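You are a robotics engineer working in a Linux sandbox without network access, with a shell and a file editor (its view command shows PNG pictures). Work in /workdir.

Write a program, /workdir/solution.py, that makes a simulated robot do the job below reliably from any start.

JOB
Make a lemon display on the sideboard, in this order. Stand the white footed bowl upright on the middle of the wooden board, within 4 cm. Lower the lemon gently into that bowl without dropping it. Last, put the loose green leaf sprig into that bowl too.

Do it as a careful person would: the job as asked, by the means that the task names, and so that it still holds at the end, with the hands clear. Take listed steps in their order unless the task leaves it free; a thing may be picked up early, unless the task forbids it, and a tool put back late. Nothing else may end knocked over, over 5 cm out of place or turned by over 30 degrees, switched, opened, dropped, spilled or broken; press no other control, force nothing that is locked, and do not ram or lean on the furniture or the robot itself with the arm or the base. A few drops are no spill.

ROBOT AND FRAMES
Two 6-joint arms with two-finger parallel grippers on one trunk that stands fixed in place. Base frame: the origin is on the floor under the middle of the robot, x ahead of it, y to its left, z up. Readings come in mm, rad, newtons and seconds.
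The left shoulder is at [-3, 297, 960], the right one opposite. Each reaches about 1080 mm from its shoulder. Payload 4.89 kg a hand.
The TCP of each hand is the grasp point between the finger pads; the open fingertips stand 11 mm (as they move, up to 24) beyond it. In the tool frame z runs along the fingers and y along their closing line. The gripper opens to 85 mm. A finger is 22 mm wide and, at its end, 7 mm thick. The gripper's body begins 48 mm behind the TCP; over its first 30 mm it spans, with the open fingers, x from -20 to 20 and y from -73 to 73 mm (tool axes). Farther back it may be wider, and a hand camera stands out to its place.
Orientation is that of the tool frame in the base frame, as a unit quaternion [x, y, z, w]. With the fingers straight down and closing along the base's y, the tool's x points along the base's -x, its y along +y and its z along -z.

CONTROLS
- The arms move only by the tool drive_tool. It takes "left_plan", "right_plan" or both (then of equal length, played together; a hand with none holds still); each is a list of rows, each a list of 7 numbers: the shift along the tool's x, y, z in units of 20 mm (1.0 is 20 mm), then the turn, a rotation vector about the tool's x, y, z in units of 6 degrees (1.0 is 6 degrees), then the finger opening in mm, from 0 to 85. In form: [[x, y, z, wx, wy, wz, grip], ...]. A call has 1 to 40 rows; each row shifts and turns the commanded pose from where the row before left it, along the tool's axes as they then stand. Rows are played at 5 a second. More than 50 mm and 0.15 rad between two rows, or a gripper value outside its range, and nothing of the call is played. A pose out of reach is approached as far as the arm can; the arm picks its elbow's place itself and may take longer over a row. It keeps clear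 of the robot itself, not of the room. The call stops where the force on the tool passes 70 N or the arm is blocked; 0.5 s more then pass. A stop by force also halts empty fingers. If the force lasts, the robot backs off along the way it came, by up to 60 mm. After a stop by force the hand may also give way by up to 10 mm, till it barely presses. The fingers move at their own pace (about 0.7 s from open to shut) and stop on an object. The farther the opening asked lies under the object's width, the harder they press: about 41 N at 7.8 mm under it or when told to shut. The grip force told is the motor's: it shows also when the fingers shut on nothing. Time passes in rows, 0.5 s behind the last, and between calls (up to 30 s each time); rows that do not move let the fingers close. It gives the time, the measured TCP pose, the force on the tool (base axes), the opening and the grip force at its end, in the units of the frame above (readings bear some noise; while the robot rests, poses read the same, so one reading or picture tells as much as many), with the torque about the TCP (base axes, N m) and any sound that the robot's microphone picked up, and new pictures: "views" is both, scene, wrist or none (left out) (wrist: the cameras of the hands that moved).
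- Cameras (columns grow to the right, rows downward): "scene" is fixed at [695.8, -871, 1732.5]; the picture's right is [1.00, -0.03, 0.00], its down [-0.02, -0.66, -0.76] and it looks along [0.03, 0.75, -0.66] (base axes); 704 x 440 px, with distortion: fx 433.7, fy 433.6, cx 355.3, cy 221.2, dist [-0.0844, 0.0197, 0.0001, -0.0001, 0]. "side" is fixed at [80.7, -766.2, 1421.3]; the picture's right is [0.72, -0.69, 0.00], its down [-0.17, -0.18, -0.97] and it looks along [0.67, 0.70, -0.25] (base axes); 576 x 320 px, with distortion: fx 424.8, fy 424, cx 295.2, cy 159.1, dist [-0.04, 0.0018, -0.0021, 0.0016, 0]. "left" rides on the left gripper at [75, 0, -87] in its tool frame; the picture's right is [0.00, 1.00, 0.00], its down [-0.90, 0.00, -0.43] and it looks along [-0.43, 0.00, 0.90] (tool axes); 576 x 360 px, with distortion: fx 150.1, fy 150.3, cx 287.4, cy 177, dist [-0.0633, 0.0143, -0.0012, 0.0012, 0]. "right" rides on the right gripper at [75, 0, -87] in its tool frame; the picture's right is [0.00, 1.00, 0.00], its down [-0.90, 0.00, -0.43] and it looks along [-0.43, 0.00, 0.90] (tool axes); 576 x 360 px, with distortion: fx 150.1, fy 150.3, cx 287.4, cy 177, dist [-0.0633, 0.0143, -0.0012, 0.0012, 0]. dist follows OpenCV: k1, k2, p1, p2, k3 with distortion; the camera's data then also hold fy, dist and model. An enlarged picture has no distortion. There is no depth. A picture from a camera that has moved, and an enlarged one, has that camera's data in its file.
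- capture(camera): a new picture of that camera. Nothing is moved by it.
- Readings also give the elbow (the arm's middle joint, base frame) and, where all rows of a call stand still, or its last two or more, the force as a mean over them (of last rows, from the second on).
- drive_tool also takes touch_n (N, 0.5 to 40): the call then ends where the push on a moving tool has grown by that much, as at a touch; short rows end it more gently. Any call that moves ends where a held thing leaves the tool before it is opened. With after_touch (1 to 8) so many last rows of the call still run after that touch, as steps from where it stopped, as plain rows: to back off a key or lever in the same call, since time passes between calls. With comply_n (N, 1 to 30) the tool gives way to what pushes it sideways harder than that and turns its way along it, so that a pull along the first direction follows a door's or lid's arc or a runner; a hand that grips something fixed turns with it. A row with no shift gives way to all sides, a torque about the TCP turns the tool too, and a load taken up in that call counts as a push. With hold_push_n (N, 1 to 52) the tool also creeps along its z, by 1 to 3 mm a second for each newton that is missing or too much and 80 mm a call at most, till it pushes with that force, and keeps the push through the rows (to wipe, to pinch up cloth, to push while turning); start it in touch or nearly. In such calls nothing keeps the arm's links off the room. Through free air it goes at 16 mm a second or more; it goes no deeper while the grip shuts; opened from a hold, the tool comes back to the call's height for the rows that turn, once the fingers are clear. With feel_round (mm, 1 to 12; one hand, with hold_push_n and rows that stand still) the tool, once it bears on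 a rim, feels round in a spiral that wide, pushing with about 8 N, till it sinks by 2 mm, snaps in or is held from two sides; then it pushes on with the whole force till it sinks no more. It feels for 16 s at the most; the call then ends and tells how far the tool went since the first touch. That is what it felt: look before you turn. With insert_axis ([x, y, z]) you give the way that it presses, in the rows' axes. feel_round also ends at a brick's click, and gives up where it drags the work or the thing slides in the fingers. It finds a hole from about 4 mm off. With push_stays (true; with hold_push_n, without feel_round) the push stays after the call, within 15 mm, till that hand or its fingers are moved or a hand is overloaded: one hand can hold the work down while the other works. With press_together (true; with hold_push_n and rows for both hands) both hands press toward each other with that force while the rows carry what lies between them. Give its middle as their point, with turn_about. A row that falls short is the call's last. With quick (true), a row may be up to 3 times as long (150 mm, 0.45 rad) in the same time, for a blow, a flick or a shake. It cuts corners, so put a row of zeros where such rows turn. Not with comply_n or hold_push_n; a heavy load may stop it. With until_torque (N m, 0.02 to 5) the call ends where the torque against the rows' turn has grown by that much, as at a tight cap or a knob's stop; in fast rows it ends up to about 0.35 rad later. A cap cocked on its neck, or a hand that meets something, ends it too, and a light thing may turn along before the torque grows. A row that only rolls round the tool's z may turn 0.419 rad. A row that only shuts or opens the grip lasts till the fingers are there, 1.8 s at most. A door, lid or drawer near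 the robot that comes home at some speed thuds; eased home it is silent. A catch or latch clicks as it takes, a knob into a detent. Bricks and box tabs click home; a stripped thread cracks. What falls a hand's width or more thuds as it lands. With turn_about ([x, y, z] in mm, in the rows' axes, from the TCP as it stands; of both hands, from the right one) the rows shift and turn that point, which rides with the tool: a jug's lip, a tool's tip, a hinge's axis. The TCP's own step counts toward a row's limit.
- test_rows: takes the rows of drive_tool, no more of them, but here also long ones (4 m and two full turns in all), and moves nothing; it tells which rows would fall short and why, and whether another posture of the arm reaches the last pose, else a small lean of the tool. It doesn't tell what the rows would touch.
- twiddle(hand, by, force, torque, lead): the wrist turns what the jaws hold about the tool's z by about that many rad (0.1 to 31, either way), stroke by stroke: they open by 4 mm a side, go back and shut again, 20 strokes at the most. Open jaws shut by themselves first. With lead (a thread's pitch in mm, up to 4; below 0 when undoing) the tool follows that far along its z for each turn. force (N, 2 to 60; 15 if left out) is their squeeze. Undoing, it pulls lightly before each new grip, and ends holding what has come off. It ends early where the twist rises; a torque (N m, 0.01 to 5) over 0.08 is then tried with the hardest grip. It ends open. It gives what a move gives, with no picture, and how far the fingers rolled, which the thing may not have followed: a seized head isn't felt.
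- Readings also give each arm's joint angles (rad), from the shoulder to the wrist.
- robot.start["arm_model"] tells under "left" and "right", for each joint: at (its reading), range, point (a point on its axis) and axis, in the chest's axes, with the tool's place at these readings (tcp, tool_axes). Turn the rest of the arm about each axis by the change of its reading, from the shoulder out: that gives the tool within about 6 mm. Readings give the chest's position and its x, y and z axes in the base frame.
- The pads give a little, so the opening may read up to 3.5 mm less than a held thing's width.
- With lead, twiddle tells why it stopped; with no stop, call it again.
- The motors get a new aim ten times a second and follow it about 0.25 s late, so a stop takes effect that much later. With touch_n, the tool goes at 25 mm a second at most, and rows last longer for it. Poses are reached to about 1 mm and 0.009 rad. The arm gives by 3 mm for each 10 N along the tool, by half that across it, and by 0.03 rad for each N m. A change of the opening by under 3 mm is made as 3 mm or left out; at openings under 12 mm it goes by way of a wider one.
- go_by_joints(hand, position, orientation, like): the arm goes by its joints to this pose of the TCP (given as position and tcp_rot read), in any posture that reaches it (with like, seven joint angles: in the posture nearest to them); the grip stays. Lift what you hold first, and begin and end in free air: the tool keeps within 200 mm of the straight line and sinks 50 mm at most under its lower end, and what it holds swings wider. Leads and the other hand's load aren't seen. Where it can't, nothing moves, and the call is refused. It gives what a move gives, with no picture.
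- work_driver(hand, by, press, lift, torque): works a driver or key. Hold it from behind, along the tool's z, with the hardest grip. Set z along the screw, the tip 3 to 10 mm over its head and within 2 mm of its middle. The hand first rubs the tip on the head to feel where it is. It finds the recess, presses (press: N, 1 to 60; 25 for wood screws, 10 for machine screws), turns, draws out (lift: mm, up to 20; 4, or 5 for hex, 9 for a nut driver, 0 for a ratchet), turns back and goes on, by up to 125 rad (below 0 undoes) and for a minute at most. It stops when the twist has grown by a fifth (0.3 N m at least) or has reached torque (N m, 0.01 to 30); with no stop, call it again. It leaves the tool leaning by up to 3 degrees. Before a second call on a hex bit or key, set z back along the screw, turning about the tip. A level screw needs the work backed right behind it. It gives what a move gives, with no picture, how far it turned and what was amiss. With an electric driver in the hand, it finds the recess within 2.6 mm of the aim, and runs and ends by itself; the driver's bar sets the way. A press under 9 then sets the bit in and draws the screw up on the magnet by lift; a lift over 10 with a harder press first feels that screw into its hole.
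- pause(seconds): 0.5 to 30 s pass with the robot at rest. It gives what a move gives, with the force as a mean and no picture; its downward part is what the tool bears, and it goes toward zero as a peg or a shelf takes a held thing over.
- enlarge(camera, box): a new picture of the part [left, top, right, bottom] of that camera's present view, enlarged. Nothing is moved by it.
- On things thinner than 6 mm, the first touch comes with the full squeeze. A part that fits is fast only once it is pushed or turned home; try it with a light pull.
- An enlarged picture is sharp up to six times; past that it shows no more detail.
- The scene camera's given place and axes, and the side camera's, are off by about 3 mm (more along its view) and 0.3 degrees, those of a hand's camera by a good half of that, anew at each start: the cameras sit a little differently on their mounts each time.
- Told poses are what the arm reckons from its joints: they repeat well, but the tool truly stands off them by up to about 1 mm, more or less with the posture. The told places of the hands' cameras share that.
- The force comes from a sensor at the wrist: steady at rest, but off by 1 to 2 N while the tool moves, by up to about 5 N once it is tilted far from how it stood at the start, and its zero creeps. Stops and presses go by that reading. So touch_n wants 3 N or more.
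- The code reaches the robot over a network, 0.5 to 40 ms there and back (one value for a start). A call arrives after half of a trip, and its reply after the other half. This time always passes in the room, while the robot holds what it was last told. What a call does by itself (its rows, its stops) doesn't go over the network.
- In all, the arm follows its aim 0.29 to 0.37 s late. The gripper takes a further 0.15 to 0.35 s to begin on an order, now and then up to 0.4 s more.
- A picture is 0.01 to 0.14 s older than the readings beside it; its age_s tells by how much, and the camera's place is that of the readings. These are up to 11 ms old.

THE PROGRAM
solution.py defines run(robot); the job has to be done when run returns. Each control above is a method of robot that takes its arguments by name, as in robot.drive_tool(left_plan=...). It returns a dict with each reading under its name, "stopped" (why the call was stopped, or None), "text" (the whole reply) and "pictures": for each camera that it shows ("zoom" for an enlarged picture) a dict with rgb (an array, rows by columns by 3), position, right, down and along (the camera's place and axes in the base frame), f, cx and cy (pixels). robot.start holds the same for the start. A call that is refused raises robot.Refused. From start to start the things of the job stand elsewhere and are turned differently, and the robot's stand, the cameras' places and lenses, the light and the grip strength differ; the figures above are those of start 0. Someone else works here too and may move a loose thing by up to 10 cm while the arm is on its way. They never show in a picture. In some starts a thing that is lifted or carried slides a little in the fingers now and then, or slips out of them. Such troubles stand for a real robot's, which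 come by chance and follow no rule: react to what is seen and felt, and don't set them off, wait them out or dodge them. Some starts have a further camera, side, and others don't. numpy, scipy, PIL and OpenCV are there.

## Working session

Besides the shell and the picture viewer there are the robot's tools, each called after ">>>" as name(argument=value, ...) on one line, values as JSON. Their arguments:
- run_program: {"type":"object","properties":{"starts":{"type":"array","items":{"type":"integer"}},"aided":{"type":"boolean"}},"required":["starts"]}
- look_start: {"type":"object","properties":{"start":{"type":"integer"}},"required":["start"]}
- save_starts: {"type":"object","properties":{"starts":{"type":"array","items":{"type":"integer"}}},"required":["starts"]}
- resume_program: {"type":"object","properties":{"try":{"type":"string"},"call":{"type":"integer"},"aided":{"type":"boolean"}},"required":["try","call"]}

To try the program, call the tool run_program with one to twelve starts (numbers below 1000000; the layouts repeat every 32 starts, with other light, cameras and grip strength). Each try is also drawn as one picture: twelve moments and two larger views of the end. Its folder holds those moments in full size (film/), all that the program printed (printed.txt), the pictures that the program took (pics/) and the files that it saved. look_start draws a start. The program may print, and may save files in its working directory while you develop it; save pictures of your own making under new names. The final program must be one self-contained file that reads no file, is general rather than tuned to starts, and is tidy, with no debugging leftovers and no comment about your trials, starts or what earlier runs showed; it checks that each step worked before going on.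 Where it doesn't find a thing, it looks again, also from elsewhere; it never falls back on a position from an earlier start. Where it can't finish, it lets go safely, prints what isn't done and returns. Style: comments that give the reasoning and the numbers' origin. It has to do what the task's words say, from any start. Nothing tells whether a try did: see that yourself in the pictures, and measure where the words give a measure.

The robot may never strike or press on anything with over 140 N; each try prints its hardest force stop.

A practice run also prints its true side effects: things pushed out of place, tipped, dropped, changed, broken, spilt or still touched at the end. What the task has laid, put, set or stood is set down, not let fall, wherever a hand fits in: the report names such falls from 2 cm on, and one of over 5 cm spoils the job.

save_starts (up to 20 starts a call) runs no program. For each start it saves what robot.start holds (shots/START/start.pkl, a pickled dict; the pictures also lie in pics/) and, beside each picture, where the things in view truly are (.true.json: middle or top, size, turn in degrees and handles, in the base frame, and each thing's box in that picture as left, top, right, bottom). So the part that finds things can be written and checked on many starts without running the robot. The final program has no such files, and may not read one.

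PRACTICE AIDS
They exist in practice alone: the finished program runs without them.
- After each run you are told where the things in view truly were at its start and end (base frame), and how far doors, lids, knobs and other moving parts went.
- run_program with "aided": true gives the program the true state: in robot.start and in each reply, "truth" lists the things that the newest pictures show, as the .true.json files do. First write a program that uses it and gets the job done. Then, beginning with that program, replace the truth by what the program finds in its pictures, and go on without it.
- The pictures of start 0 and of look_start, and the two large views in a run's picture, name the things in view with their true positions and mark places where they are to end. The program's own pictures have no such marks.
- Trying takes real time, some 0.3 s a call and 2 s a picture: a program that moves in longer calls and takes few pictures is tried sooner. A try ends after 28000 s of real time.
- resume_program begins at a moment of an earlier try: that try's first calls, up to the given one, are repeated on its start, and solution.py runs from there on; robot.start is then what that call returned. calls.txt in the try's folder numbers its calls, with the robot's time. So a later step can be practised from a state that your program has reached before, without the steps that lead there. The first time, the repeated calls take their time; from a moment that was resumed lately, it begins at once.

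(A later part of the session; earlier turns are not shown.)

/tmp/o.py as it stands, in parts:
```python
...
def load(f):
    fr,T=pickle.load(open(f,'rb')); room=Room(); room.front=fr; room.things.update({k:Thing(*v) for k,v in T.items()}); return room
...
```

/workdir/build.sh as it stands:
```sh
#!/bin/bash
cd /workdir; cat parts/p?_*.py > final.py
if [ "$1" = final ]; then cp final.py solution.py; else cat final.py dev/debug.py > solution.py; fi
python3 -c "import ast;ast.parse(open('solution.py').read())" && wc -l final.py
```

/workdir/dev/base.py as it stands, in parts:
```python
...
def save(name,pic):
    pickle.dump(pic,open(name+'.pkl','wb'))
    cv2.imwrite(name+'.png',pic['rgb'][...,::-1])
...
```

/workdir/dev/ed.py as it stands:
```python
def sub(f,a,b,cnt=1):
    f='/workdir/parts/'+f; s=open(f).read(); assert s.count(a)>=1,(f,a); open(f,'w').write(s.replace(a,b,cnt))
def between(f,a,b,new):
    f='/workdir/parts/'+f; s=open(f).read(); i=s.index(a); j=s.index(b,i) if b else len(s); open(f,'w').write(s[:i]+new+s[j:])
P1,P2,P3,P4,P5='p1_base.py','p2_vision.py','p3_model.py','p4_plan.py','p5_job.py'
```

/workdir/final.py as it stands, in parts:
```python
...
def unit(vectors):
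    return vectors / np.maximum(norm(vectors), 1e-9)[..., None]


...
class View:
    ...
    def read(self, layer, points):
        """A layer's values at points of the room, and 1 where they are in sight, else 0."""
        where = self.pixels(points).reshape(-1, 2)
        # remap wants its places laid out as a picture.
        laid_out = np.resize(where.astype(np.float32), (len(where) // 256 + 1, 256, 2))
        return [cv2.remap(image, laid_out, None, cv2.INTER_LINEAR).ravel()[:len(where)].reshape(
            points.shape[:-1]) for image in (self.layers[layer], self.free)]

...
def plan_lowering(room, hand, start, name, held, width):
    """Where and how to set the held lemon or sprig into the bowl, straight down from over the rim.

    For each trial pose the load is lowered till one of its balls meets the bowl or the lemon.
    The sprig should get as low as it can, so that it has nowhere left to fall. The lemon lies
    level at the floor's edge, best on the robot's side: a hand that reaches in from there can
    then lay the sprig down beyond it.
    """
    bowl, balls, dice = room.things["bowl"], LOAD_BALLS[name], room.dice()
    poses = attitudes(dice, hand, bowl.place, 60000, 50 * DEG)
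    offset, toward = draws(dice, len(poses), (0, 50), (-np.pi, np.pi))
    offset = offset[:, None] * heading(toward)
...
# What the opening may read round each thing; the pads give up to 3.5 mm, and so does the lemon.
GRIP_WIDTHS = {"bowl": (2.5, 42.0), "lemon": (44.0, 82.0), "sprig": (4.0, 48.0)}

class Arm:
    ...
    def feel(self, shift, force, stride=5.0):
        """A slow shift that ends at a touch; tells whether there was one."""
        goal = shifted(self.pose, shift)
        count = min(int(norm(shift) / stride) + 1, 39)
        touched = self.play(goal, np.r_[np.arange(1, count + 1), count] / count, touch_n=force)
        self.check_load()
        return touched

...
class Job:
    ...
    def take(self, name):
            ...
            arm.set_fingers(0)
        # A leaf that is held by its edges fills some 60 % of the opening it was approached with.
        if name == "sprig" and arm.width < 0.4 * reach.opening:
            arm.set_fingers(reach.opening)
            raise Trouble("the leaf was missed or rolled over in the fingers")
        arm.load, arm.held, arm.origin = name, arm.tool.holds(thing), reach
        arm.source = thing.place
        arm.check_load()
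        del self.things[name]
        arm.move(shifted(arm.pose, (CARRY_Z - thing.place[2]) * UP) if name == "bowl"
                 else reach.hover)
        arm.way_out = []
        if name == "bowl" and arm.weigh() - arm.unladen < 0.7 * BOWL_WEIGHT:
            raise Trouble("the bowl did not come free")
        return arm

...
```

>>> run_program(starts=[152,153,154,155,156,157,158,159,161,162,171,181])

```text
start 152: the program ran to its end; ended at 226 s after 111 calls; force stops 0; side effects: none; picture: runs/027_start152/film.png
truly, at the start (base frame, mm): footed bowl middle [834.0, -294.0, 1005.0], turned -94.0 degrees; chopping board top [746.0, 100.0, 936.0], turned 73.0 degrees; lemon middle [879.0, 417.0, 942.0], turned -90.0 degrees; leaf sprig middle [680.0, 426.0, 921.0], turned -81.0 degrees
truly, at the end (base frame, mm): footed bowl middle [744.0, 99.0, 1027.0], turned -91.0 degrees; chopping board top [746.0, 100.0, 936.0], turned 73.0 degrees; lemon middle [696.0, 107.0, 1059.0], turned -161.0 degrees; leaf sprig middle [754.0, 80.0, 1043.0], turned -108.0 degrees
truly, parts that move: right sideboard drawer slides from 0 (shut) to 330 (open) mm: 0 at the start, 0 to 0 on the way, 0 at the end; dial turns from 0 (shut) to 355 (open) degrees: 0 at the start, 0 to 0 on the way, 0 at the end; toaster browning dial turns from 0 (shut) to 250 (open) degrees: 100 at the start, 100 to 100 on the way, 100 at the end; toaster lever slides from 0 (shut) to 76 (open) mm: -0 at the start, -0 to -0 on the way, -0 at the end; left sideboard drawer slides from 0 (shut) to 330 (open) mm: 0 at the start, 0 to 0 on the way, 0 at the end; toaster cancel button slides from 0 (shut) to 2 (open) mm: -0 at the start, -0 to -0 on the way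, -0 at the end
Done: the bowl stands 6 mm from the board's middle, with the lemon and the sprig in it.

start 153: the program ran to its end; ended at 236 s after 117 calls; force stops 0; side effects: none; picture: runs/027_start153/film.png
truly, at the start (base frame, mm): footed bowl middle [957.0, -331.0, 1005.0], turned 118.0 degrees; chopping board top [787.0, 47.0, 936.0], turned -25.0 degrees; lemon middle [875.0, 438.0, 943.0], turned 62.0 degrees; leaf sprig middle [660.0, 544.0, 921.0], turned 111.0 degrees
truly, at the end (base frame, mm): footed bowl middle [799.0, 44.0, 1027.0], turned 117.0 degrees; chopping board top [787.0, 47.0, 936.0], turned -25.0 degrees; lemon middle [757.0, 78.0, 1060.0], turned 169.0 degrees; leaf sprig middle [802.0, 39.0, 1039.0], turned -74.0 degrees
truly, parts that move: right sideboard drawer slides from 0 (shut) to 330 (open) mm: 0 at the start, 0 to 0 on the way, 0 at the end; dial turns from 0 (shut) to 355 (open) degrees: 0 at the start, 0 to 0 on the way, 0 at the end; toaster browning dial turns from 0 (shut) to 250 (open) degrees: 100 at the start, 100 to 100 on the way, 100 at the end; toaster lever slides from 0 (shut) to 76 (open) mm: -0 at the start, -0 to -0 on the way, -0 at the end; left sideboard drawer slides from 0 (shut) to 330 (open) mm: 0 at the start, 0 to 0 on the way, 0 at the end; toaster cancel button slides from 0 (shut) to 2 (open) mm: -0 at the start, -0 to -0 on the way, -0 at the end
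Done: the bowl stands 7 mm from the board's middle, with the lemon and the sprig in it.

start 154: the program ran to its end; ended at 216 s after 107 calls; force stops 0; side effects: none; picture: runs/027_start154/film.png
truly, at the start (base frame, mm): footed bowl middle [952.0, -337.0, 1005.0], turned 82.0 degrees; chopping board top [794.0, 45.0, 936.0], turned 85.0 degrees; lemon middle [644.0, 568.0, 943.0], turned 41.0 degrees; leaf sprig middle [717.0, 350.0, 921.0], turned -172.0 degrees
truly, at the end (base frame, mm): footed bowl middle [791.0, 41.0, 1027.0], turned 83.0 degrees; chopping board top [794.0, 45.0, 936.0], turned 85.0 degrees; lemon middle [749.0, 37.0, 1060.0], turned 64.0 degrees; leaf sprig middle [813.0, 36.0, 1043.0], turned -62.0 degrees
truly, parts that move: right sideboard drawer slides from 0 (shut) to 330 (open) mm: 0 at the start, 0 to 0 on the way, 0 at the end; dial turns from 0 (shut) to 355 (open) degrees: 0 at the start, 0 to 0 on the way, 0 at the end; toaster lever slides from 0 (shut) to 76 (open) mm: -0 at the start, -0 to -0 on the way, -0 at the end; left sideboard drawer slides from 0 (shut) to 330 (open) mm: 0 at the start, 0 to 0 on the way, 0 at the end; toaster browning dial turns from 0 (shut) to 250 (open) degrees: 100 at the start, 100 to 100 on the way, 100 at the end
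Done: the bowl stands 9 mm from the board's middle, with the lemon and the sprig in it.

start 155: the program ran to its end; ended at 220 s after 107 calls; force stops 0; side effects: none; picture: runs/027_start155/film.png
truly, at the start (base frame, mm): footed bowl middle [861.0, -372.0, 1005.0], turned 93.0 degrees; chopping board top [731.0, -2.0, 936.0], turned -103.0 degrees; lemon middle [846.0, 304.0, 942.0], turned 63.0 degrees; leaf sprig middle [690.0, 461.0, 921.0], turned 56.0 degrees
truly, at the end (base frame, mm): footed bowl middle [730.0, -7.0, 1027.0], turned 91.0 degrees; chopping board top [731.0, -2.0, 936.0], turned -103.0 degrees; lemon middle [702.0, -41.0, 1060.0], turned 164.0 degrees; leaf sprig middle [758.0, -14.0, 1049.0], turned -17.0 degrees
truly, parts that move: right sideboard drawer slides from 0 (shut) to 330 (open) mm: 0 at the start, 0 to 0 on the way, 0 at the end; toaster cancel button slides from 0 (shut) to 2 (open) mm: -0 at the start, -0 to -0 on the way, -0 at the end; toaster browning dial turns from 0 (shut) to 250 (open) degrees: 100 at the start, 100 to 100 on the way, 100 at the end; dial turns from 0 (shut) to 355 (open) degrees: 0 at the start, 0 to 0 on the way, 0 at the end; toaster lever slides from 0 (shut) to 76 (open) mm: -0 at the start, -0 to -0 on the way, -0 at the end; left sideboard drawer slides from 0 (shut) to 330 (open) mm: 0 at the start, 0 to 0 on the way, 0 at the end
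Done: the bowl stands 7 mm from the board's middle, with the lemon and the sprig in it.

start 156: the program ran to its end; ended at 221 s after 113 calls; force stops 0; side effects: none; picture: runs/027_start156/film.png
truly, at the start (base frame, mm): footed bowl middle [1036.0, -259.0, 1005.0], turned -36.0 degrees; chopping board top [763.0, 119.0, 936.0], turned 91.0 degrees; lemon middle [1014.0, 413.0, 942.0], turned 13.0 degrees; leaf sprig middle [798.0, 488.0, 921.0], turned 21.0 degrees
truly, at the end (base frame, mm): footed bowl middle [767.0, 117.0, 1027.0], turned -39.0 degrees; chopping board top [763.0, 119.0, 936.0], turned 91.0 degrees; lemon middle [718.0, 86.0, 1061.0], turned -101.0 degrees; leaf sprig middle [781.0, 114.0, 1043.0], turned -24.0 degrees
truly, parts that move: right sideboard drawer slides from 0 (shut) to 330 (open) mm: 0 at the start, 0 to 0 on the way, 0 at the end; toaster browning dial turns from 0 (shut) to 250 (open) degrees: 100 at the start, 100 to 100 on the way, 100 at the end; toaster lever slides from 0 (shut) to 76 (open) mm: -0 at the start, -0 to -0 on the way, -0 at the end; dial turns from 0 (shut) to 355 (open) degrees: 0 at the start, 0 to 0 on the way, 0 at the end; left sideboard drawer slides from 0 (shut) to 330 (open) mm: 0 at the start, 0 to 0 on the way, 0 at the end; toaster cancel button slides from 0 (shut) to 2 (open) mm: -0 at the start, -0 to -0 on the way, -0 at the end
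Done: the bowl stands 6 mm from the board's middle, with the lemon and the sprig in it.

start 157: the program ran to its end; ended at 223 s after 105 calls; force stops 0; side effects: none; picture: runs/027_start157/film.png
truly, at the start (base frame, mm): footed bowl middle [945.0, -277.0, 1005.0], turned 115.0 degrees; chopping board top [764.0, 185.0, 936.0], turned -143.0 degrees; lemon middle [750.0, 523.0, 943.0], turned 178.0 degrees; leaf sprig middle [669.0, 526.0, 921.0], turned 69.0 degrees
truly, at the end (base frame, mm): footed bowl middle [764.0, 186.0, 1027.0], turned 116.0 degrees; chopping board top [764.0, 185.0, 936.0], turned -143.0 degrees; lemon middle [718.0, 198.0, 1059.0], turned 122.0 degrees; leaf sprig middle [779.0, 179.0, 1042.0], turned -72.0 degrees
truly, parts that move: right sideboard drawer slides from 0 (shut) to 330 (open) mm: 0 at the start, 0 to 0 on the way, 0 at the end; dial turns from 0 (shut) to 355 (open) degrees: 0 at the start, 0 to 0 on the way, 0 at the end; toaster lever slides from 0 (shut) to 76 (open) mm: -0 at the start, -0 to -0 on the way, -0 at the end; left sideboard drawer slides from 0 (shut) to 330 (open) mm: 0 at the start, 0 to 0 on the way, 0 at the end; toaster cancel button slides from 0 (shut) to 2 (open) mm: -0 at the start, -0 to -0 on the way, -0 at the end; toaster browning dial turns from 0 (shut) to 250 (open) degrees: 100 at the start, 100 to 100 on the way, 100 at the end
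Done: the bowl stands 5 mm from the board's middle, with the lemon and the sprig in it.

start 158: the program ran to its end; ended at 230 s after 111 calls; force stops 0; side effects: none; picture: runs/027_start158/film.png
truly, at the start (base frame, mm): footed bowl middle [944.0, -272.0, 1005.0], turned 88.0 degrees; chopping board top [810.0, 78.0, 936.0], turned 161.0 degrees; lemon middle [732.0, 413.0, 942.0], turned -4.0 degrees; leaf sprig middle [796.0, 506.0, 921.0], turned 98.0 degrees
truly, at the end (base frame, mm): footed bowl middle [815.0, 69.0, 1027.0], turned 87.0 degrees; chopping board top [810.0, 78.0, 936.0], turned 162.0 degrees; lemon middle [808.0, 20.0, 1060.0], turned -159.0 degrees; leaf sprig middle [843.0, 78.0, 1045.0], turned -36.0 degrees
truly, parts that move: right sideboard drawer slides from 0 (shut) to 330 (open) mm: 0 at the start, 0 to 0 on the way, 0 at the end; dial turns from 0 (shut) to 355 (open) degrees: 0 at the start, 0 to 0 on the way, 0 at the end; toaster lever slides from 0 (shut) to 76 (open) mm: -0 at the start, -0 to -0 on the way, -0 at the end; toaster browning dial turns from 0 (shut) to 250 (open) degrees: 100 at the start, 100 to 100 on the way, 100 at the end; left sideboard drawer slides from 0 (shut) to 330 (open) mm: 0 at the start, 0 to 0 on the way, 0 at the end; toaster cancel button slides from 0 (shut) to 2 (open) mm: -0 at the start, -0 to -0 on the way, -0 at the end
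Done: the bowl stands 9 mm from the board's middle, with the lemon and the sprig in it.

start 159: the program ran to its end; ended at 210 s after 108 calls; force stops 0; side effects: none; picture: runs/027_start159/film.png
truly, at the start (base frame, mm): footed bowl middle [765.0, -365.0, 1005.0], turned -176.0 degrees; chopping board top [773.0, -80.0, 936.0], turned 0.0 degrees; lemon middle [853.0, 395.0, 943.0], turned 62.0 degrees; leaf sprig middle [761.0, 386.0, 921.0], turned -7.0 degrees
truly, at the end (base frame, mm): footed bowl middle [774.0, -83.0, 1027.0], turned -178.0 degrees; lemon middle [739.0, -87.0, 1060.0], turned -114.0 degrees; leaf sprig middle [808.0, -91.0, 1043.0], turned 70.0 degrees
truly, parts that move: right sideboard drawer slides from 0 (shut) to 330 (open) mm: 0 at the start, 0 to 0 on the way, 0 at the end; toaster cancel button slides from 0 (shut) to 2 (open) mm: -0 at the start, -0 to -0 on the way, -0 at the end; toaster browning dial turns from 0 (shut) to 250 (open) degrees: 100 at the start, 100 to 100 on the way, 100 at the end; toaster lever slides from 0 (shut) to 76 (open) mm: -0 at the start, -0 to -0 on the way, -0 at the end; dial turns from 0 (shut) to 355 (open) degrees: 0 at the start, 0 to 0 on the way, 0 at the end; left sideboard drawer slides from 0 (shut) to 330 (open) mm: 0 at the start, 0 to 0 on the way, 0 at the end
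Done: the bowl stands 6 mm from the board's middle, with the lemon and the sprig in it.

start 161: the program ran to its end; ended at 398 s after 189 calls; force stops 0; side effects: none; picture: runs/027_start161/film.png
truly, at the start (base frame, mm): footed bowl middle [1022.0, -456.0, 1005.0], turned -1.0 degrees; chopping board top [866.0, -125.0, 936.0], turned 91.0 degrees; lemon middle [881.0, 130.0, 942.0], turned 163.0 degrees; leaf sprig middle [721.0, 274.0, 921.0], turned -16.0 degrees
truly, at the end (base frame, mm): footed bowl middle [871.0, -122.0, 1027.0], turned -5.0 degrees; chopping board top [866.0, -125.0, 936.0], turned 91.0 degrees; lemon middle [831.0, -120.0, 1060.0], turned 90.0 degrees; leaf sprig middle [893.0, -142.0, 1039.0], turned 48.0 degrees
truly, parts that move: right sideboard drawer slides from 0 (shut) to 330 (open) mm: 0 at the start, 0 to 0 on the way, 0 at the end; dial turns from 0 (shut) to 355 (open) degrees: 0 at the start, 0 to 0 on the way, 0 at the end; toaster cancel button slides from 0 (shut) to 2 (open) mm: -0 at the start, -0 to -0 on the way, -0 at the end; toaster browning dial turns from 0 (shut) to 250 (open) degrees: 100 at the start, 100 to 100 on the way, 100 at the end; toaster lever slides from 0 (shut) to 76 (open) mm: -0 at the start, -0 to -0 on the way, -0 at the end; left sideboard drawer slides from 0 (shut) to 330 (open) mm: 0 at the start, 0 to 0 on the way, 0 at the end
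Done: the bowl stands 2 mm from the board's middle, with the lemon and the sprig in it.

start 162: the program ran to its end; ended at 210 s after 107 calls; force stops 0; side effects: none; picture: runs/027_start162/film.png
truly, at the start (base frame, mm): footed bowl middle [773.0, -351.0, 1005.0], turned -91.0 degrees; chopping board top [885.0, -26.0, 936.0], turned 90.0 degrees; lemon middle [1075.0, 413.0, 943.0], turned -69.0 degrees; leaf sprig middle [802.0, 492.0, 921.0], turned 42.0 degrees
truly, at the end (base frame, mm): footed bowl middle [885.0, -32.0, 1027.0], turned -89.0 degrees; chopping board top [885.0, -26.0, 936.0], turned 90.0 degrees; lemon middle [899.0, -82.0, 1061.0], turned -67.0 degrees; leaf sprig middle [869.0, -18.0, 1061.0], turned -94.0 degrees
truly, parts that move: right sideboard drawer slides from 0 (shut) to 330 (open) mm: 0 at the start, 0 to 0 on the way, 0 at the end; dial turns from 0 (shut) to 355 (open) degrees: 0 at the start, 0 to 0 on the way, 0 at the end; toaster browning dial turns from 0 (shut) to 250 (open) degrees: 100 at the start, 100 to 100 on the way, 100 at the end; toaster cancel button slides from 0 (shut) to 2 (open) mm: -0 at the start, -0 to -0 on the way, -0 at the end; toaster lever slides from 0 (shut) to 76 (open) mm: -0 at the start, -0 to -0 on the way, -0 at the end; left sideboard drawer slides from 0 (shut) to 330 (open) mm: 0 at the start, 0 to 0 on the way, 0 at the end
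Done: the bowl stands 9 mm from the board's middle, with the lemon and the sprig in it.

start 171: the program ran to its end; ended at 423 s after 200 calls; force stops 0; side effects: none; picture: runs/027_start171/film.png
truly, at the start (base frame, mm): footed bowl middle [841.0, -465.0, 1005.0], turned -92.0 degrees; chopping board top [818.0, -172.0, 936.0], turned -172.0 degrees; lemon middle [1047.0, 132.0, 943.0], turned -10.0 degrees; leaf sprig middle [736.0, 268.0, 921.0], turned 8.0 degrees
truly, at the end (base frame, mm): footed bowl middle [815.0, -171.0, 1027.0], turned -93.0 degrees; lemon middle [777.0, -160.0, 1059.0], turned -118.0 degrees; leaf sprig middle [815.0, -200.0, 1052.0], turned 21.0 degrees
truly, parts that move: right sideboard drawer slides from 0 (shut) to 330 (open) mm: 0 at the start, 0 to 0 on the way, 0 at the end; dial turns from 0 (shut) to 355 (open) degrees: 0 at the start, 0 to 0 on the way, 0 at the end; toaster cancel button slides from 0 (shut) to 2 (open) mm: -0 at the start, -0 to -0 on the way, -0 at the end; toaster browning dial turns from 0 (shut) to 250 (open) degrees: 100 at the start, 100 to 100 on the way, 100 at the end; toaster lever slides from 0 (shut) to 76 (open) mm: -0 at the start, -0 to -0 on the way, -0 at the end; left sideboard drawer slides from 0 (shut) to 330 (open) mm: 0 at the start, 0 to 0 on the way, 0 at the end
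Looking again: the right arm was held up
Done: the bowl stands 8 mm from the board's middle, with the lemon and the sprig in it.

start 181: the program ran to its end; ended at 240 s after 117 calls; force stops 0; side effects: none; picture: runs/027_start181/film.png
truly, at the start (base frame, mm): footed bowl middle [845.0, -390.0, 1005.0], turned 177.0 degrees; chopping board top [832.0, -93.0, 936.0], turned 9.0 degrees; lemon middle [961.0, 296.0, 943.0], turned 5.0 degrees; leaf sprig middle [728.0, 175.0, 921.0], turned 146.0 degrees
truly, at the end (base frame, mm): footed bowl middle [835.0, -87.0, 1027.0], turned 177.0 degrees; chopping board top [832.0, -93.0, 936.0], turned 9.0 degrees; lemon middle [832.0, -136.0, 1061.0], turned -38.0 degrees; leaf sprig middle [827.0, -68.0, 1038.0], turned -133.0 degrees
truly, parts that move: right sideboard drawer slides from 0 (shut) to 330 (open) mm: 0 at the start, 0 to 0 on the way, 0 at the end; dial turns from 0 (shut) to 355 (open) degrees: 0 at the start, 0 to 0 on the way, 0 at the end; toaster cancel button slides from 0 (shut) to 2 (open) mm: -0 at the start, -0 to -0 on the way, -0 at the end; toaster browning dial turns from 0 (shut) to 250 (open) degrees: 100 at the start, 100 to 100 on the way, 100 at the end; toaster lever slides from 0 (shut) to 76 (open) mm: -0 at the start, -0 to -0 on the way, -0 at the end; left sideboard drawer slides from 0 (shut) to 330 (open) mm: 0 at the start, 0 to 0 on the way, 0 at the end
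Done: the bowl stands 7 mm from the board's middle, with the lemon and the sprig in it.
```

```bash
cd /workdir; grep -n -i "stop\|short\|block" runs/027_start171/calls.txt | cut -c1-220 | head; head -3 runs/027_start171/calls.txt | cut -c1-200; python3 - <<'E'
import glob,json,numpy as np
from PIL import Image, ImageDraw
S=[152,153,154,155,156,157,158,159,161,162,171,181]
sheet=Image.new('RGB',(6*190,2*190))
for i,s in enumerate(S):
    P=sorted(glob.glob(f'runs/027_start{s}/pics/*.png'))
    f=P[-7]
    im=Image.open(f).convert('RGB').resize((190,190)); ImageDraw.Draw(im).text((3,3),f'{s} {f[-12:-4]}',fill=(255,0,0))
    sheet.paste(im,(i%6*190,i//6*190))
sheet.save('v.png')
E
```

```text
1 4.1 s drive_tool
2 7.6 s drive_tool
3 7.6 s capture
```

View /workdir/v.png

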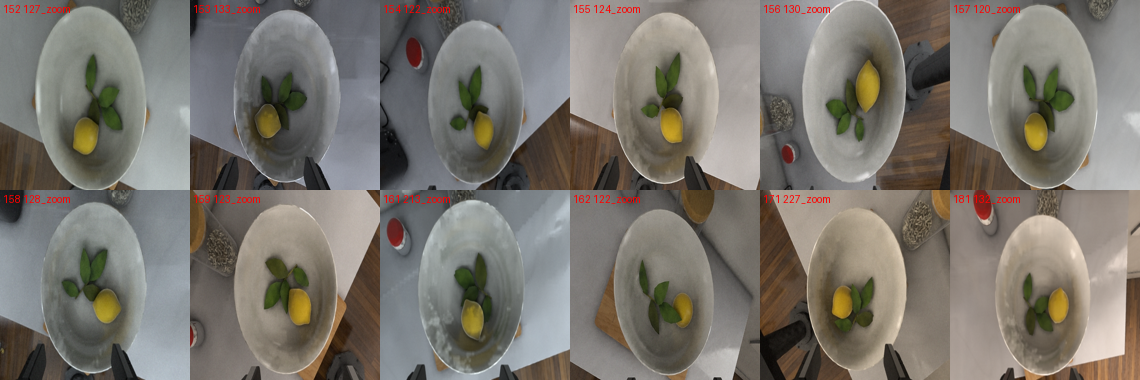

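```bash
cd /workdir; ./build.sh
```

```text
1505 final.py
```

>>> run_program(starts=[171], aided=true)

```text
start 171: the program ran to its end; ended at 416 s after 200 calls; force stops 0; side effects: none; picture: runs/028_start171/film.png
truly, at the start (base frame, mm): footed bowl middle [841.0, -465.0, 1005.0], turned -92.0 degrees; chopping board top [818.0, -172.0, 936.0], turned -172.0 degrees; lemon middle [1047.0, 132.0, 943.0], turned -10.0 degrees; leaf sprig middle [736.0, 268.0, 921.0], turned 8.0 degrees
truly, at the end (base frame, mm): footed bowl middle [815.0, -172.0, 1027.0], turned -93.0 degrees; lemon middle [766.0, -171.0, 1059.0], turned -62.0 degrees; leaf sprig middle [830.0, -146.0, 1055.0], turned -34.0 degrees
truly, parts that move: right sideboard drawer slides from 0 (shut) to 330 (open) mm: 0 at the start, 0 to 0 on the way, 0 at the end; dial turns from 0 (shut) to 355 (open) degrees: 0 at the start, 0 to 0 on the way, 0 at the end; toaster browning dial turns from 0 (shut) to 250 (open) degrees: 100 at the start, 100 to 100 on the way, 100 at the end; toaster cancel button slides from 0 (shut) to 2 (open) mm: -0 at the start, -0 to -0 on the way, -0 at the end; toaster lever slides from 0 (shut) to 76 (open) mm: -0 at the start, -0 to -0 on the way, -0 at the end; left sideboard drawer slides from 0 (shut) to 330 (open) mm: 0 at the start, 0 to 0 on the way, 0 at the end
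Looking again: the left arm was held up
Looking again: the lemon is not in the fingers
Done: the bowl stands 8 mm from the board's middle, with the lemon and the sprig in it.
time 416.0 calls 200
```

```bash
cd /workdir; ./build.sh final; md5sum solution.py; grep TROUBLE -B7 -A5 runs/028_start171/log.txt | cut -c1-260
```

```text
1505 final.py
a622763b0abaf744b12e234f9274ae92  solution.py
108.1   #62 l 1  [1009.  136.  974.] F [-0.  0. -0.] w 60.0 0.1  
109.6   #63 l 1  [1009.  136.  974.] F [-0.  0.  0.] w 57.2 0.1  
111.1   #64 l 1  [1009.  136.  974.] F [-0.  0.  0.] w 54.0 0.0  
112.6   #65 l 1  [1009.  136.  974.] F [-0.  0.  1.] w 51.1 0.9  
114.1   #66 l 1  [1009.  136.  974.] F [0. 1. 2.] w 48.5 1.0  
115.7   #67 l 1  [1009.  136.  974.] F [0. 1. 2.] w 45.6 1.4  
117.2   #68 l 1  [1009.  136.  975.] F [-1.  2.  3.] w 44.5 5.3  
117.2 TROUBLE the left arm was held up
118.3   #69 l 10 8 [996. 138. 983.] F [-0.  0. -0.] w 42.8 0.1 stopped in row 4 (left hand): the held thing left the tool 
119.8   #70 l 1  [996. 138. 983.] F [-1.  0.  0.] w 85.1 0.1  
119.8 TROUBLE the lemon is not in the fingers
122.5   #71 l 10 8 [ 966.  144. 1008.] F [-0.  0. -0.] w 85.1 0.0  
127.9   #72 l 24  [ 600.  379. 1369.] F [-0.  0. -1.] w 85.1 0.0  
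127.9 find bowl [ 812. -173.  936.] m0.68 err [-3. -1.  0.] tilt 0.0/0 t4.7
127.9 board [ 821. -172.  925.] m0.80 err [  3.   0. -11.]
127.9 find lemon [1035.  130.  944.] m0.51 err [-0. -5.  2.] t0.9
```

```bash
cd /workdir; grep "#62 " -B19 runs/028_start171/log.txt | cut -c1-200 | grep -v "open 77\|open 70"; python3 - <<'E'
import pickle
A=pickle.load(open('/workdir/runs/028_start171/all.pkl','rb'))
for i in range(50,62):
    k,r=A[i]
    if r.get('stopped'): print(i+1,k,r['stopped'])
E
python3 - <<'E'
a=[l.split() for l in open('/workdir/runs/027_start171/calls.txt') if l[0].isdigit()]
print(' '.join(f"{x[0]}:{float(x[1]):.0f}{x[3][0]}" for x in a[40:150]))
E
```

```text
 85.0   #48 l 24  [ 994.  146. 1015.] F [-1.  0.  0.] w 85.1 0.1  
 85.0 find lemon [1044.  130.  944.] m0.79 err [-3. -2.  1.] t0.1
 85.0 plan [1043.  130.  946.] [ 51. -10. -34.] open 85 cost 36 gap 13 t0.1
 88.2   #50 l 6  [ 974.  144. 1003.] F [-0.  0.  0.] w 85.1 0.0  
 92.8   #51 l 20 4 [1045.  129.  946.] F [-1.  1. -0.] w 85.1 0.0  
 92.8 find lemon [1045.  132.  944.] m0.75 err [-2. -0.  1.] t0.3
 94.3   #53 weigh -0.06 -0.26
 95.9   #54 l 1  [1045.  129.  946.] F [-1.  1. -0.] w 82.5 0.0  
 97.4   #55 l 1  [1045.  129.  946.] F [-1.  1.  0.] w 79.2 0.1  
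 98.9   #56 l 1  [1045.  129.  946.] F [-1.  1. -0.] w 76.4 0.5  
100.4   #57 l 1  [1045.  129.  946.] F [-1.  1. -0.] w 73.2 0.4  
101.9   #58 l 1  [1045.  129.  946.] F [-1.  0.  0.] w 70.5 0.4  
103.4   #59 l 1  [1044.  129.  946.] F [-1.  1.  2.] w 67.3 4.4  
105.4   #60 l 1  [1044.  129.  946.] F [-1.  2.  2.] w 65.9 10.8  
106.6   #61 l 7  [1009.  136.  973.] F [-0.  0. -0.] w 63.3 0.0 stopped in row 4 (left hand): the held thing left the tool 
108.1   #62 l 1  [1009.  136.  974.] F [-0.  0. -0.] w 60.0 0.1  
61 drive_tool stopped in row 4 (left hand): the held thing left the tool; the commanded pose is now the measured one
41:69c 42:69e 43:69e 44:69c 45:69e 46:69e 47:84d 48:85d 49:85c 50:88d 51:93d 52:93c 53:94p 54:96d 55:97d 56:99d 57:100d 58:102d 59:104d 60:106d 61:111d 62:115d 63:120d 64:121d 65:126d 66:130d 67:130c 68:130e 69:130e 70:131c 71:131e 72:131e 73:143d 74:146d 75:148d 76:148c 77:152d 78:157d 79:157c 80:158p 81:160d 82:161d 83:162d 84:164d 85:166d 86:167d 87:169d 88:170d 89:172d 90:172d 91:174d 92:178d 93:180d 94:183d 95:187d 96:188d 97:192d 98:195d 99:198d 100:200d 101:200c 102:200e 103:200e 104:200c 105:201e 106:201e 107:213d 108:216d 109:219d 110:219c 111:222d 112:227d 113:227c 114:228p 115:230d 116:231d 117:233d 118:234d 119:236d 120:238d 121:239d 122:240d 123:242d 124:244d 125:246d 126:250d 127:253d 128:256d 129:256c 130:256c 131:256e 132:261d 133:265d 134:267d 135:269d 136:273d 137:280d 138:280c 139:280e 140:287d 141:287c 142:287e 143:287e 144:287c 145:287e 146:288e 147:299d 148:299c 149:301d 150:305d
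```

```bash
cd /workdir; python3 - <<'E'
import sys; sys.path.insert(0,'dev')
from ed import *
sub(P5,'''        del self.things[name]
''','''        del self.things[name]
        if name == "lemon":
            # Held aslant it may turn as it leaves the top, so the grip is renewed while it is low.
            for _ in range(2):
                arm.feel(6 * unit(reach.way_out), 8)
''')
sub(P5,'"lemon": (44.0, 82.0)','"lemon": (49.0, 82.0)')
sub(P4,'For each trial pose the load','For each drawn pose the load')
E
./build.sh; awk 'length>100{print FILENAME":"FNR": "$0}' parts/*.py
```

```text
1509 final.py
```

>>> run_program(starts=[171,162,143], aided=true)

```text
start 171: the program ran to its end; ended at 359 s after 171 calls; force stops 0; side effects: none; picture: runs/029_start171/film.png
truly, at the start (base frame, mm): footed bowl middle [841.0, -465.0, 1005.0], turned -92.0 degrees; chopping board top [818.0, -172.0, 936.0], turned -172.0 degrees; lemon middle [1047.0, 132.0, 943.0], turned -10.0 degrees; leaf sprig middle [736.0, 268.0, 921.0], turned 8.0 degrees
truly, at the end (base frame, mm): footed bowl middle [821.0, -169.0, 1027.0], turned -93.0 degrees; lemon middle [780.0, -172.0, 1060.0], turned -90.0 degrees; leaf sprig middle [850.0, -181.0, 1050.0], turned 54.0 degrees
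truly, parts that move: right sideboard drawer slides from 0 (shut) to 330 (open) mm: 0 at the start, 0 to 0 on the way, 0 at the end; dial turns from 0 (shut) to 355 (open) degrees: 0 at the start, 0 to 0 on the way, 0 at the end; toaster browning dial turns from 0 (shut) to 250 (open) degrees: 100 at the start, 100 to 100 on the way, 100 at the end; toaster cancel button slides from 0 (shut) to 2 (open) mm: -0 at the start, -0 to -0 on the way, -0 at the end; toaster lever slides from 0 (shut) to 76 (open) mm: -0 at the start, -0 to -0 on the way, -0 at the end; left sideboard drawer slides from 0 (shut) to 330 (open) mm: 0 at the start, 0 to 0 on the way, 0 at the end
Done: the bowl stands 4 mm from the board's middle, with the lemon and the sprig in it.
time 358.7 calls 171

start 162: the program ran to its end; ended at 217 s after 111 calls; force stops 0; side effects: none; picture: runs/029_start162/film.png
truly, at the start (base frame, mm): footed bowl middle [773.0, -351.0, 1005.0], turned -91.0 degrees; chopping board top [885.0, -26.0, 936.0], turned 90.0 degrees; lemon middle [1075.0, 413.0, 943.0], turned -69.0 degrees; leaf sprig middle [802.0, 492.0, 921.0], turned 42.0 degrees
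truly, at the end (base frame, mm): footed bowl middle [890.0, -29.0, 1027.0], turned -88.0 degrees; chopping board top [885.0, -26.0, 936.0], turned 90.0 degrees; lemon middle [893.0, -49.0, 1061.0], turned 18.0 degrees; leaf sprig middle [851.0, -35.0, 1063.0], turned -67.0 degrees
truly, parts that move: right sideboard drawer slides from 0 (shut) to 330 (open) mm: 0 at the start, 0 to 0 on the way, 0 at the end; dial turns from 0 (shut) to 355 (open) degrees: 0 at the start, 0 to 0 on the way, 0 at the end; toaster browning dial turns from 0 (shut) to 250 (open) degrees: 100 at the start, 100 to 100 on the way, 100 at the end; toaster cancel button slides from 0 (shut) to 2 (open) mm: -0 at the start, -0 to -0 on the way, -0 at the end; toaster lever slides from 0 (shut) to 76 (open) mm: -0 at the start, -0 to -0 on the way, -0 at the end; left sideboard drawer slides from 0 (shut) to 330 (open) mm: 0 at the start, 0 to 0 on the way, 0 at the end
Done: the bowl stands 7 mm from the board's middle, with the lemon and the sprig in it.
time 216.6 calls 111

start 143: the program ran to its end; ended at 255 s after 126 calls; force stops 0; side effects: none; picture: runs/029_start143/film.png
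truly, at the start (base frame, mm): footed bowl middle [767.0, -430.0, 1005.0], turned 179.0 degrees; chopping board top [760.0, -10.0, 936.0], turned 90.0 degrees; lemon middle [950.0, 331.0, 943.0], turned 49.0 degrees; leaf sprig middle [691.0, 487.0, 921.0], turned 178.0 degrees
truly, at the end (base frame, mm): footed bowl middle [769.0, -11.0, 1027.0], turned -161.0 degrees; chopping board top [760.0, -10.0, 936.0], turned 90.0 degrees; lemon middle [718.0, -25.0, 1060.0], turned 100.0 degrees; leaf sprig middle [781.0, -13.0, 1041.0], turned -63.0 degrees
truly, parts that move: right sideboard drawer slides from 0 (shut) to 330 (open) mm: 0 at the start, 0 to 0 on the way, 0 at the end; dial turns from 0 (shut) to 355 (open) degrees: 0 at the start, 0 to 0 on the way, 0 at the end; toaster cancel button slides from 0 (shut) to 2 (open) mm: -0 at the start, -0 to -0 on the way, -0 at the end; toaster browning dial turns from 0 (shut) to 250 (open) degrees: 100 at the start, 100 to 100 on the way, 100 at the end; toaster lever slides from 0 (shut) to 76 (open) mm: -0 at the start, -0 to -0 on the way, -0 at the end; left sideboard drawer slides from 0 (shut) to 330 (open) mm: 0 at the start, 0 to 0 on the way, 0 at the end
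Done: the bowl stands 6 mm from the board's middle, with the lemon and the sprig in it.
time 255.0 calls 126
```

```bash
cd /workdir; python3 - <<'E'
import glob,re
for d in sorted(glob.glob('runs/029*')):
    L=open(d+'/log.txt').read().split('\n')
    for i,l in enumerate(L):
        if 'weigh' in l and 'find lemon' in L[i-1]:
            o=[]
            for x in L[i+1:i+24]:
                m=re.search(r'#\d+ (\w) (\d+) .* w (\S+) (\S+) (.*)',x)
                if not m: break
                if float(m[4])>3 or m[2]!='1': o.append(f"[{m[2]}]{m[3]}/{m[4]}{'!' if 'stop' in m[5] else ''}")
            print(d[-8:],*o)
E
```

```text
start143 [1]60.8/8.6 [1]60.0/14.9 [3]60.0/14.5 [3]60.0/14.6 [6]60.0/14.4
start162 [1]57.2/7.1 [1]56.5/12.6 [3]56.5/12.7 [3]56.5/12.2 [6]56.5/13.0
start171 [1]63.6/4.8 [1]62.9/8.3 [1]61.9/18.3 [3]61.6/18.2 [3]61.6/18.6 [6]61.6/18.4
start171 [1]58.3/16.5 [3]58.3/15.8 [3]58.3/16.5 [6]58.3/15.6
```

```bash
cd /workdir; ./build.sh final; md5sum solution.py; grep -c -i "debug\|truth\|pickle\|DROPS" solution.py; tail -4 solution.py
```

```text
1509 final.py
2def96ac6d63275343ff7a439850cdbb  solution.py
0


def run(robot):
    Job(robot).work()
```

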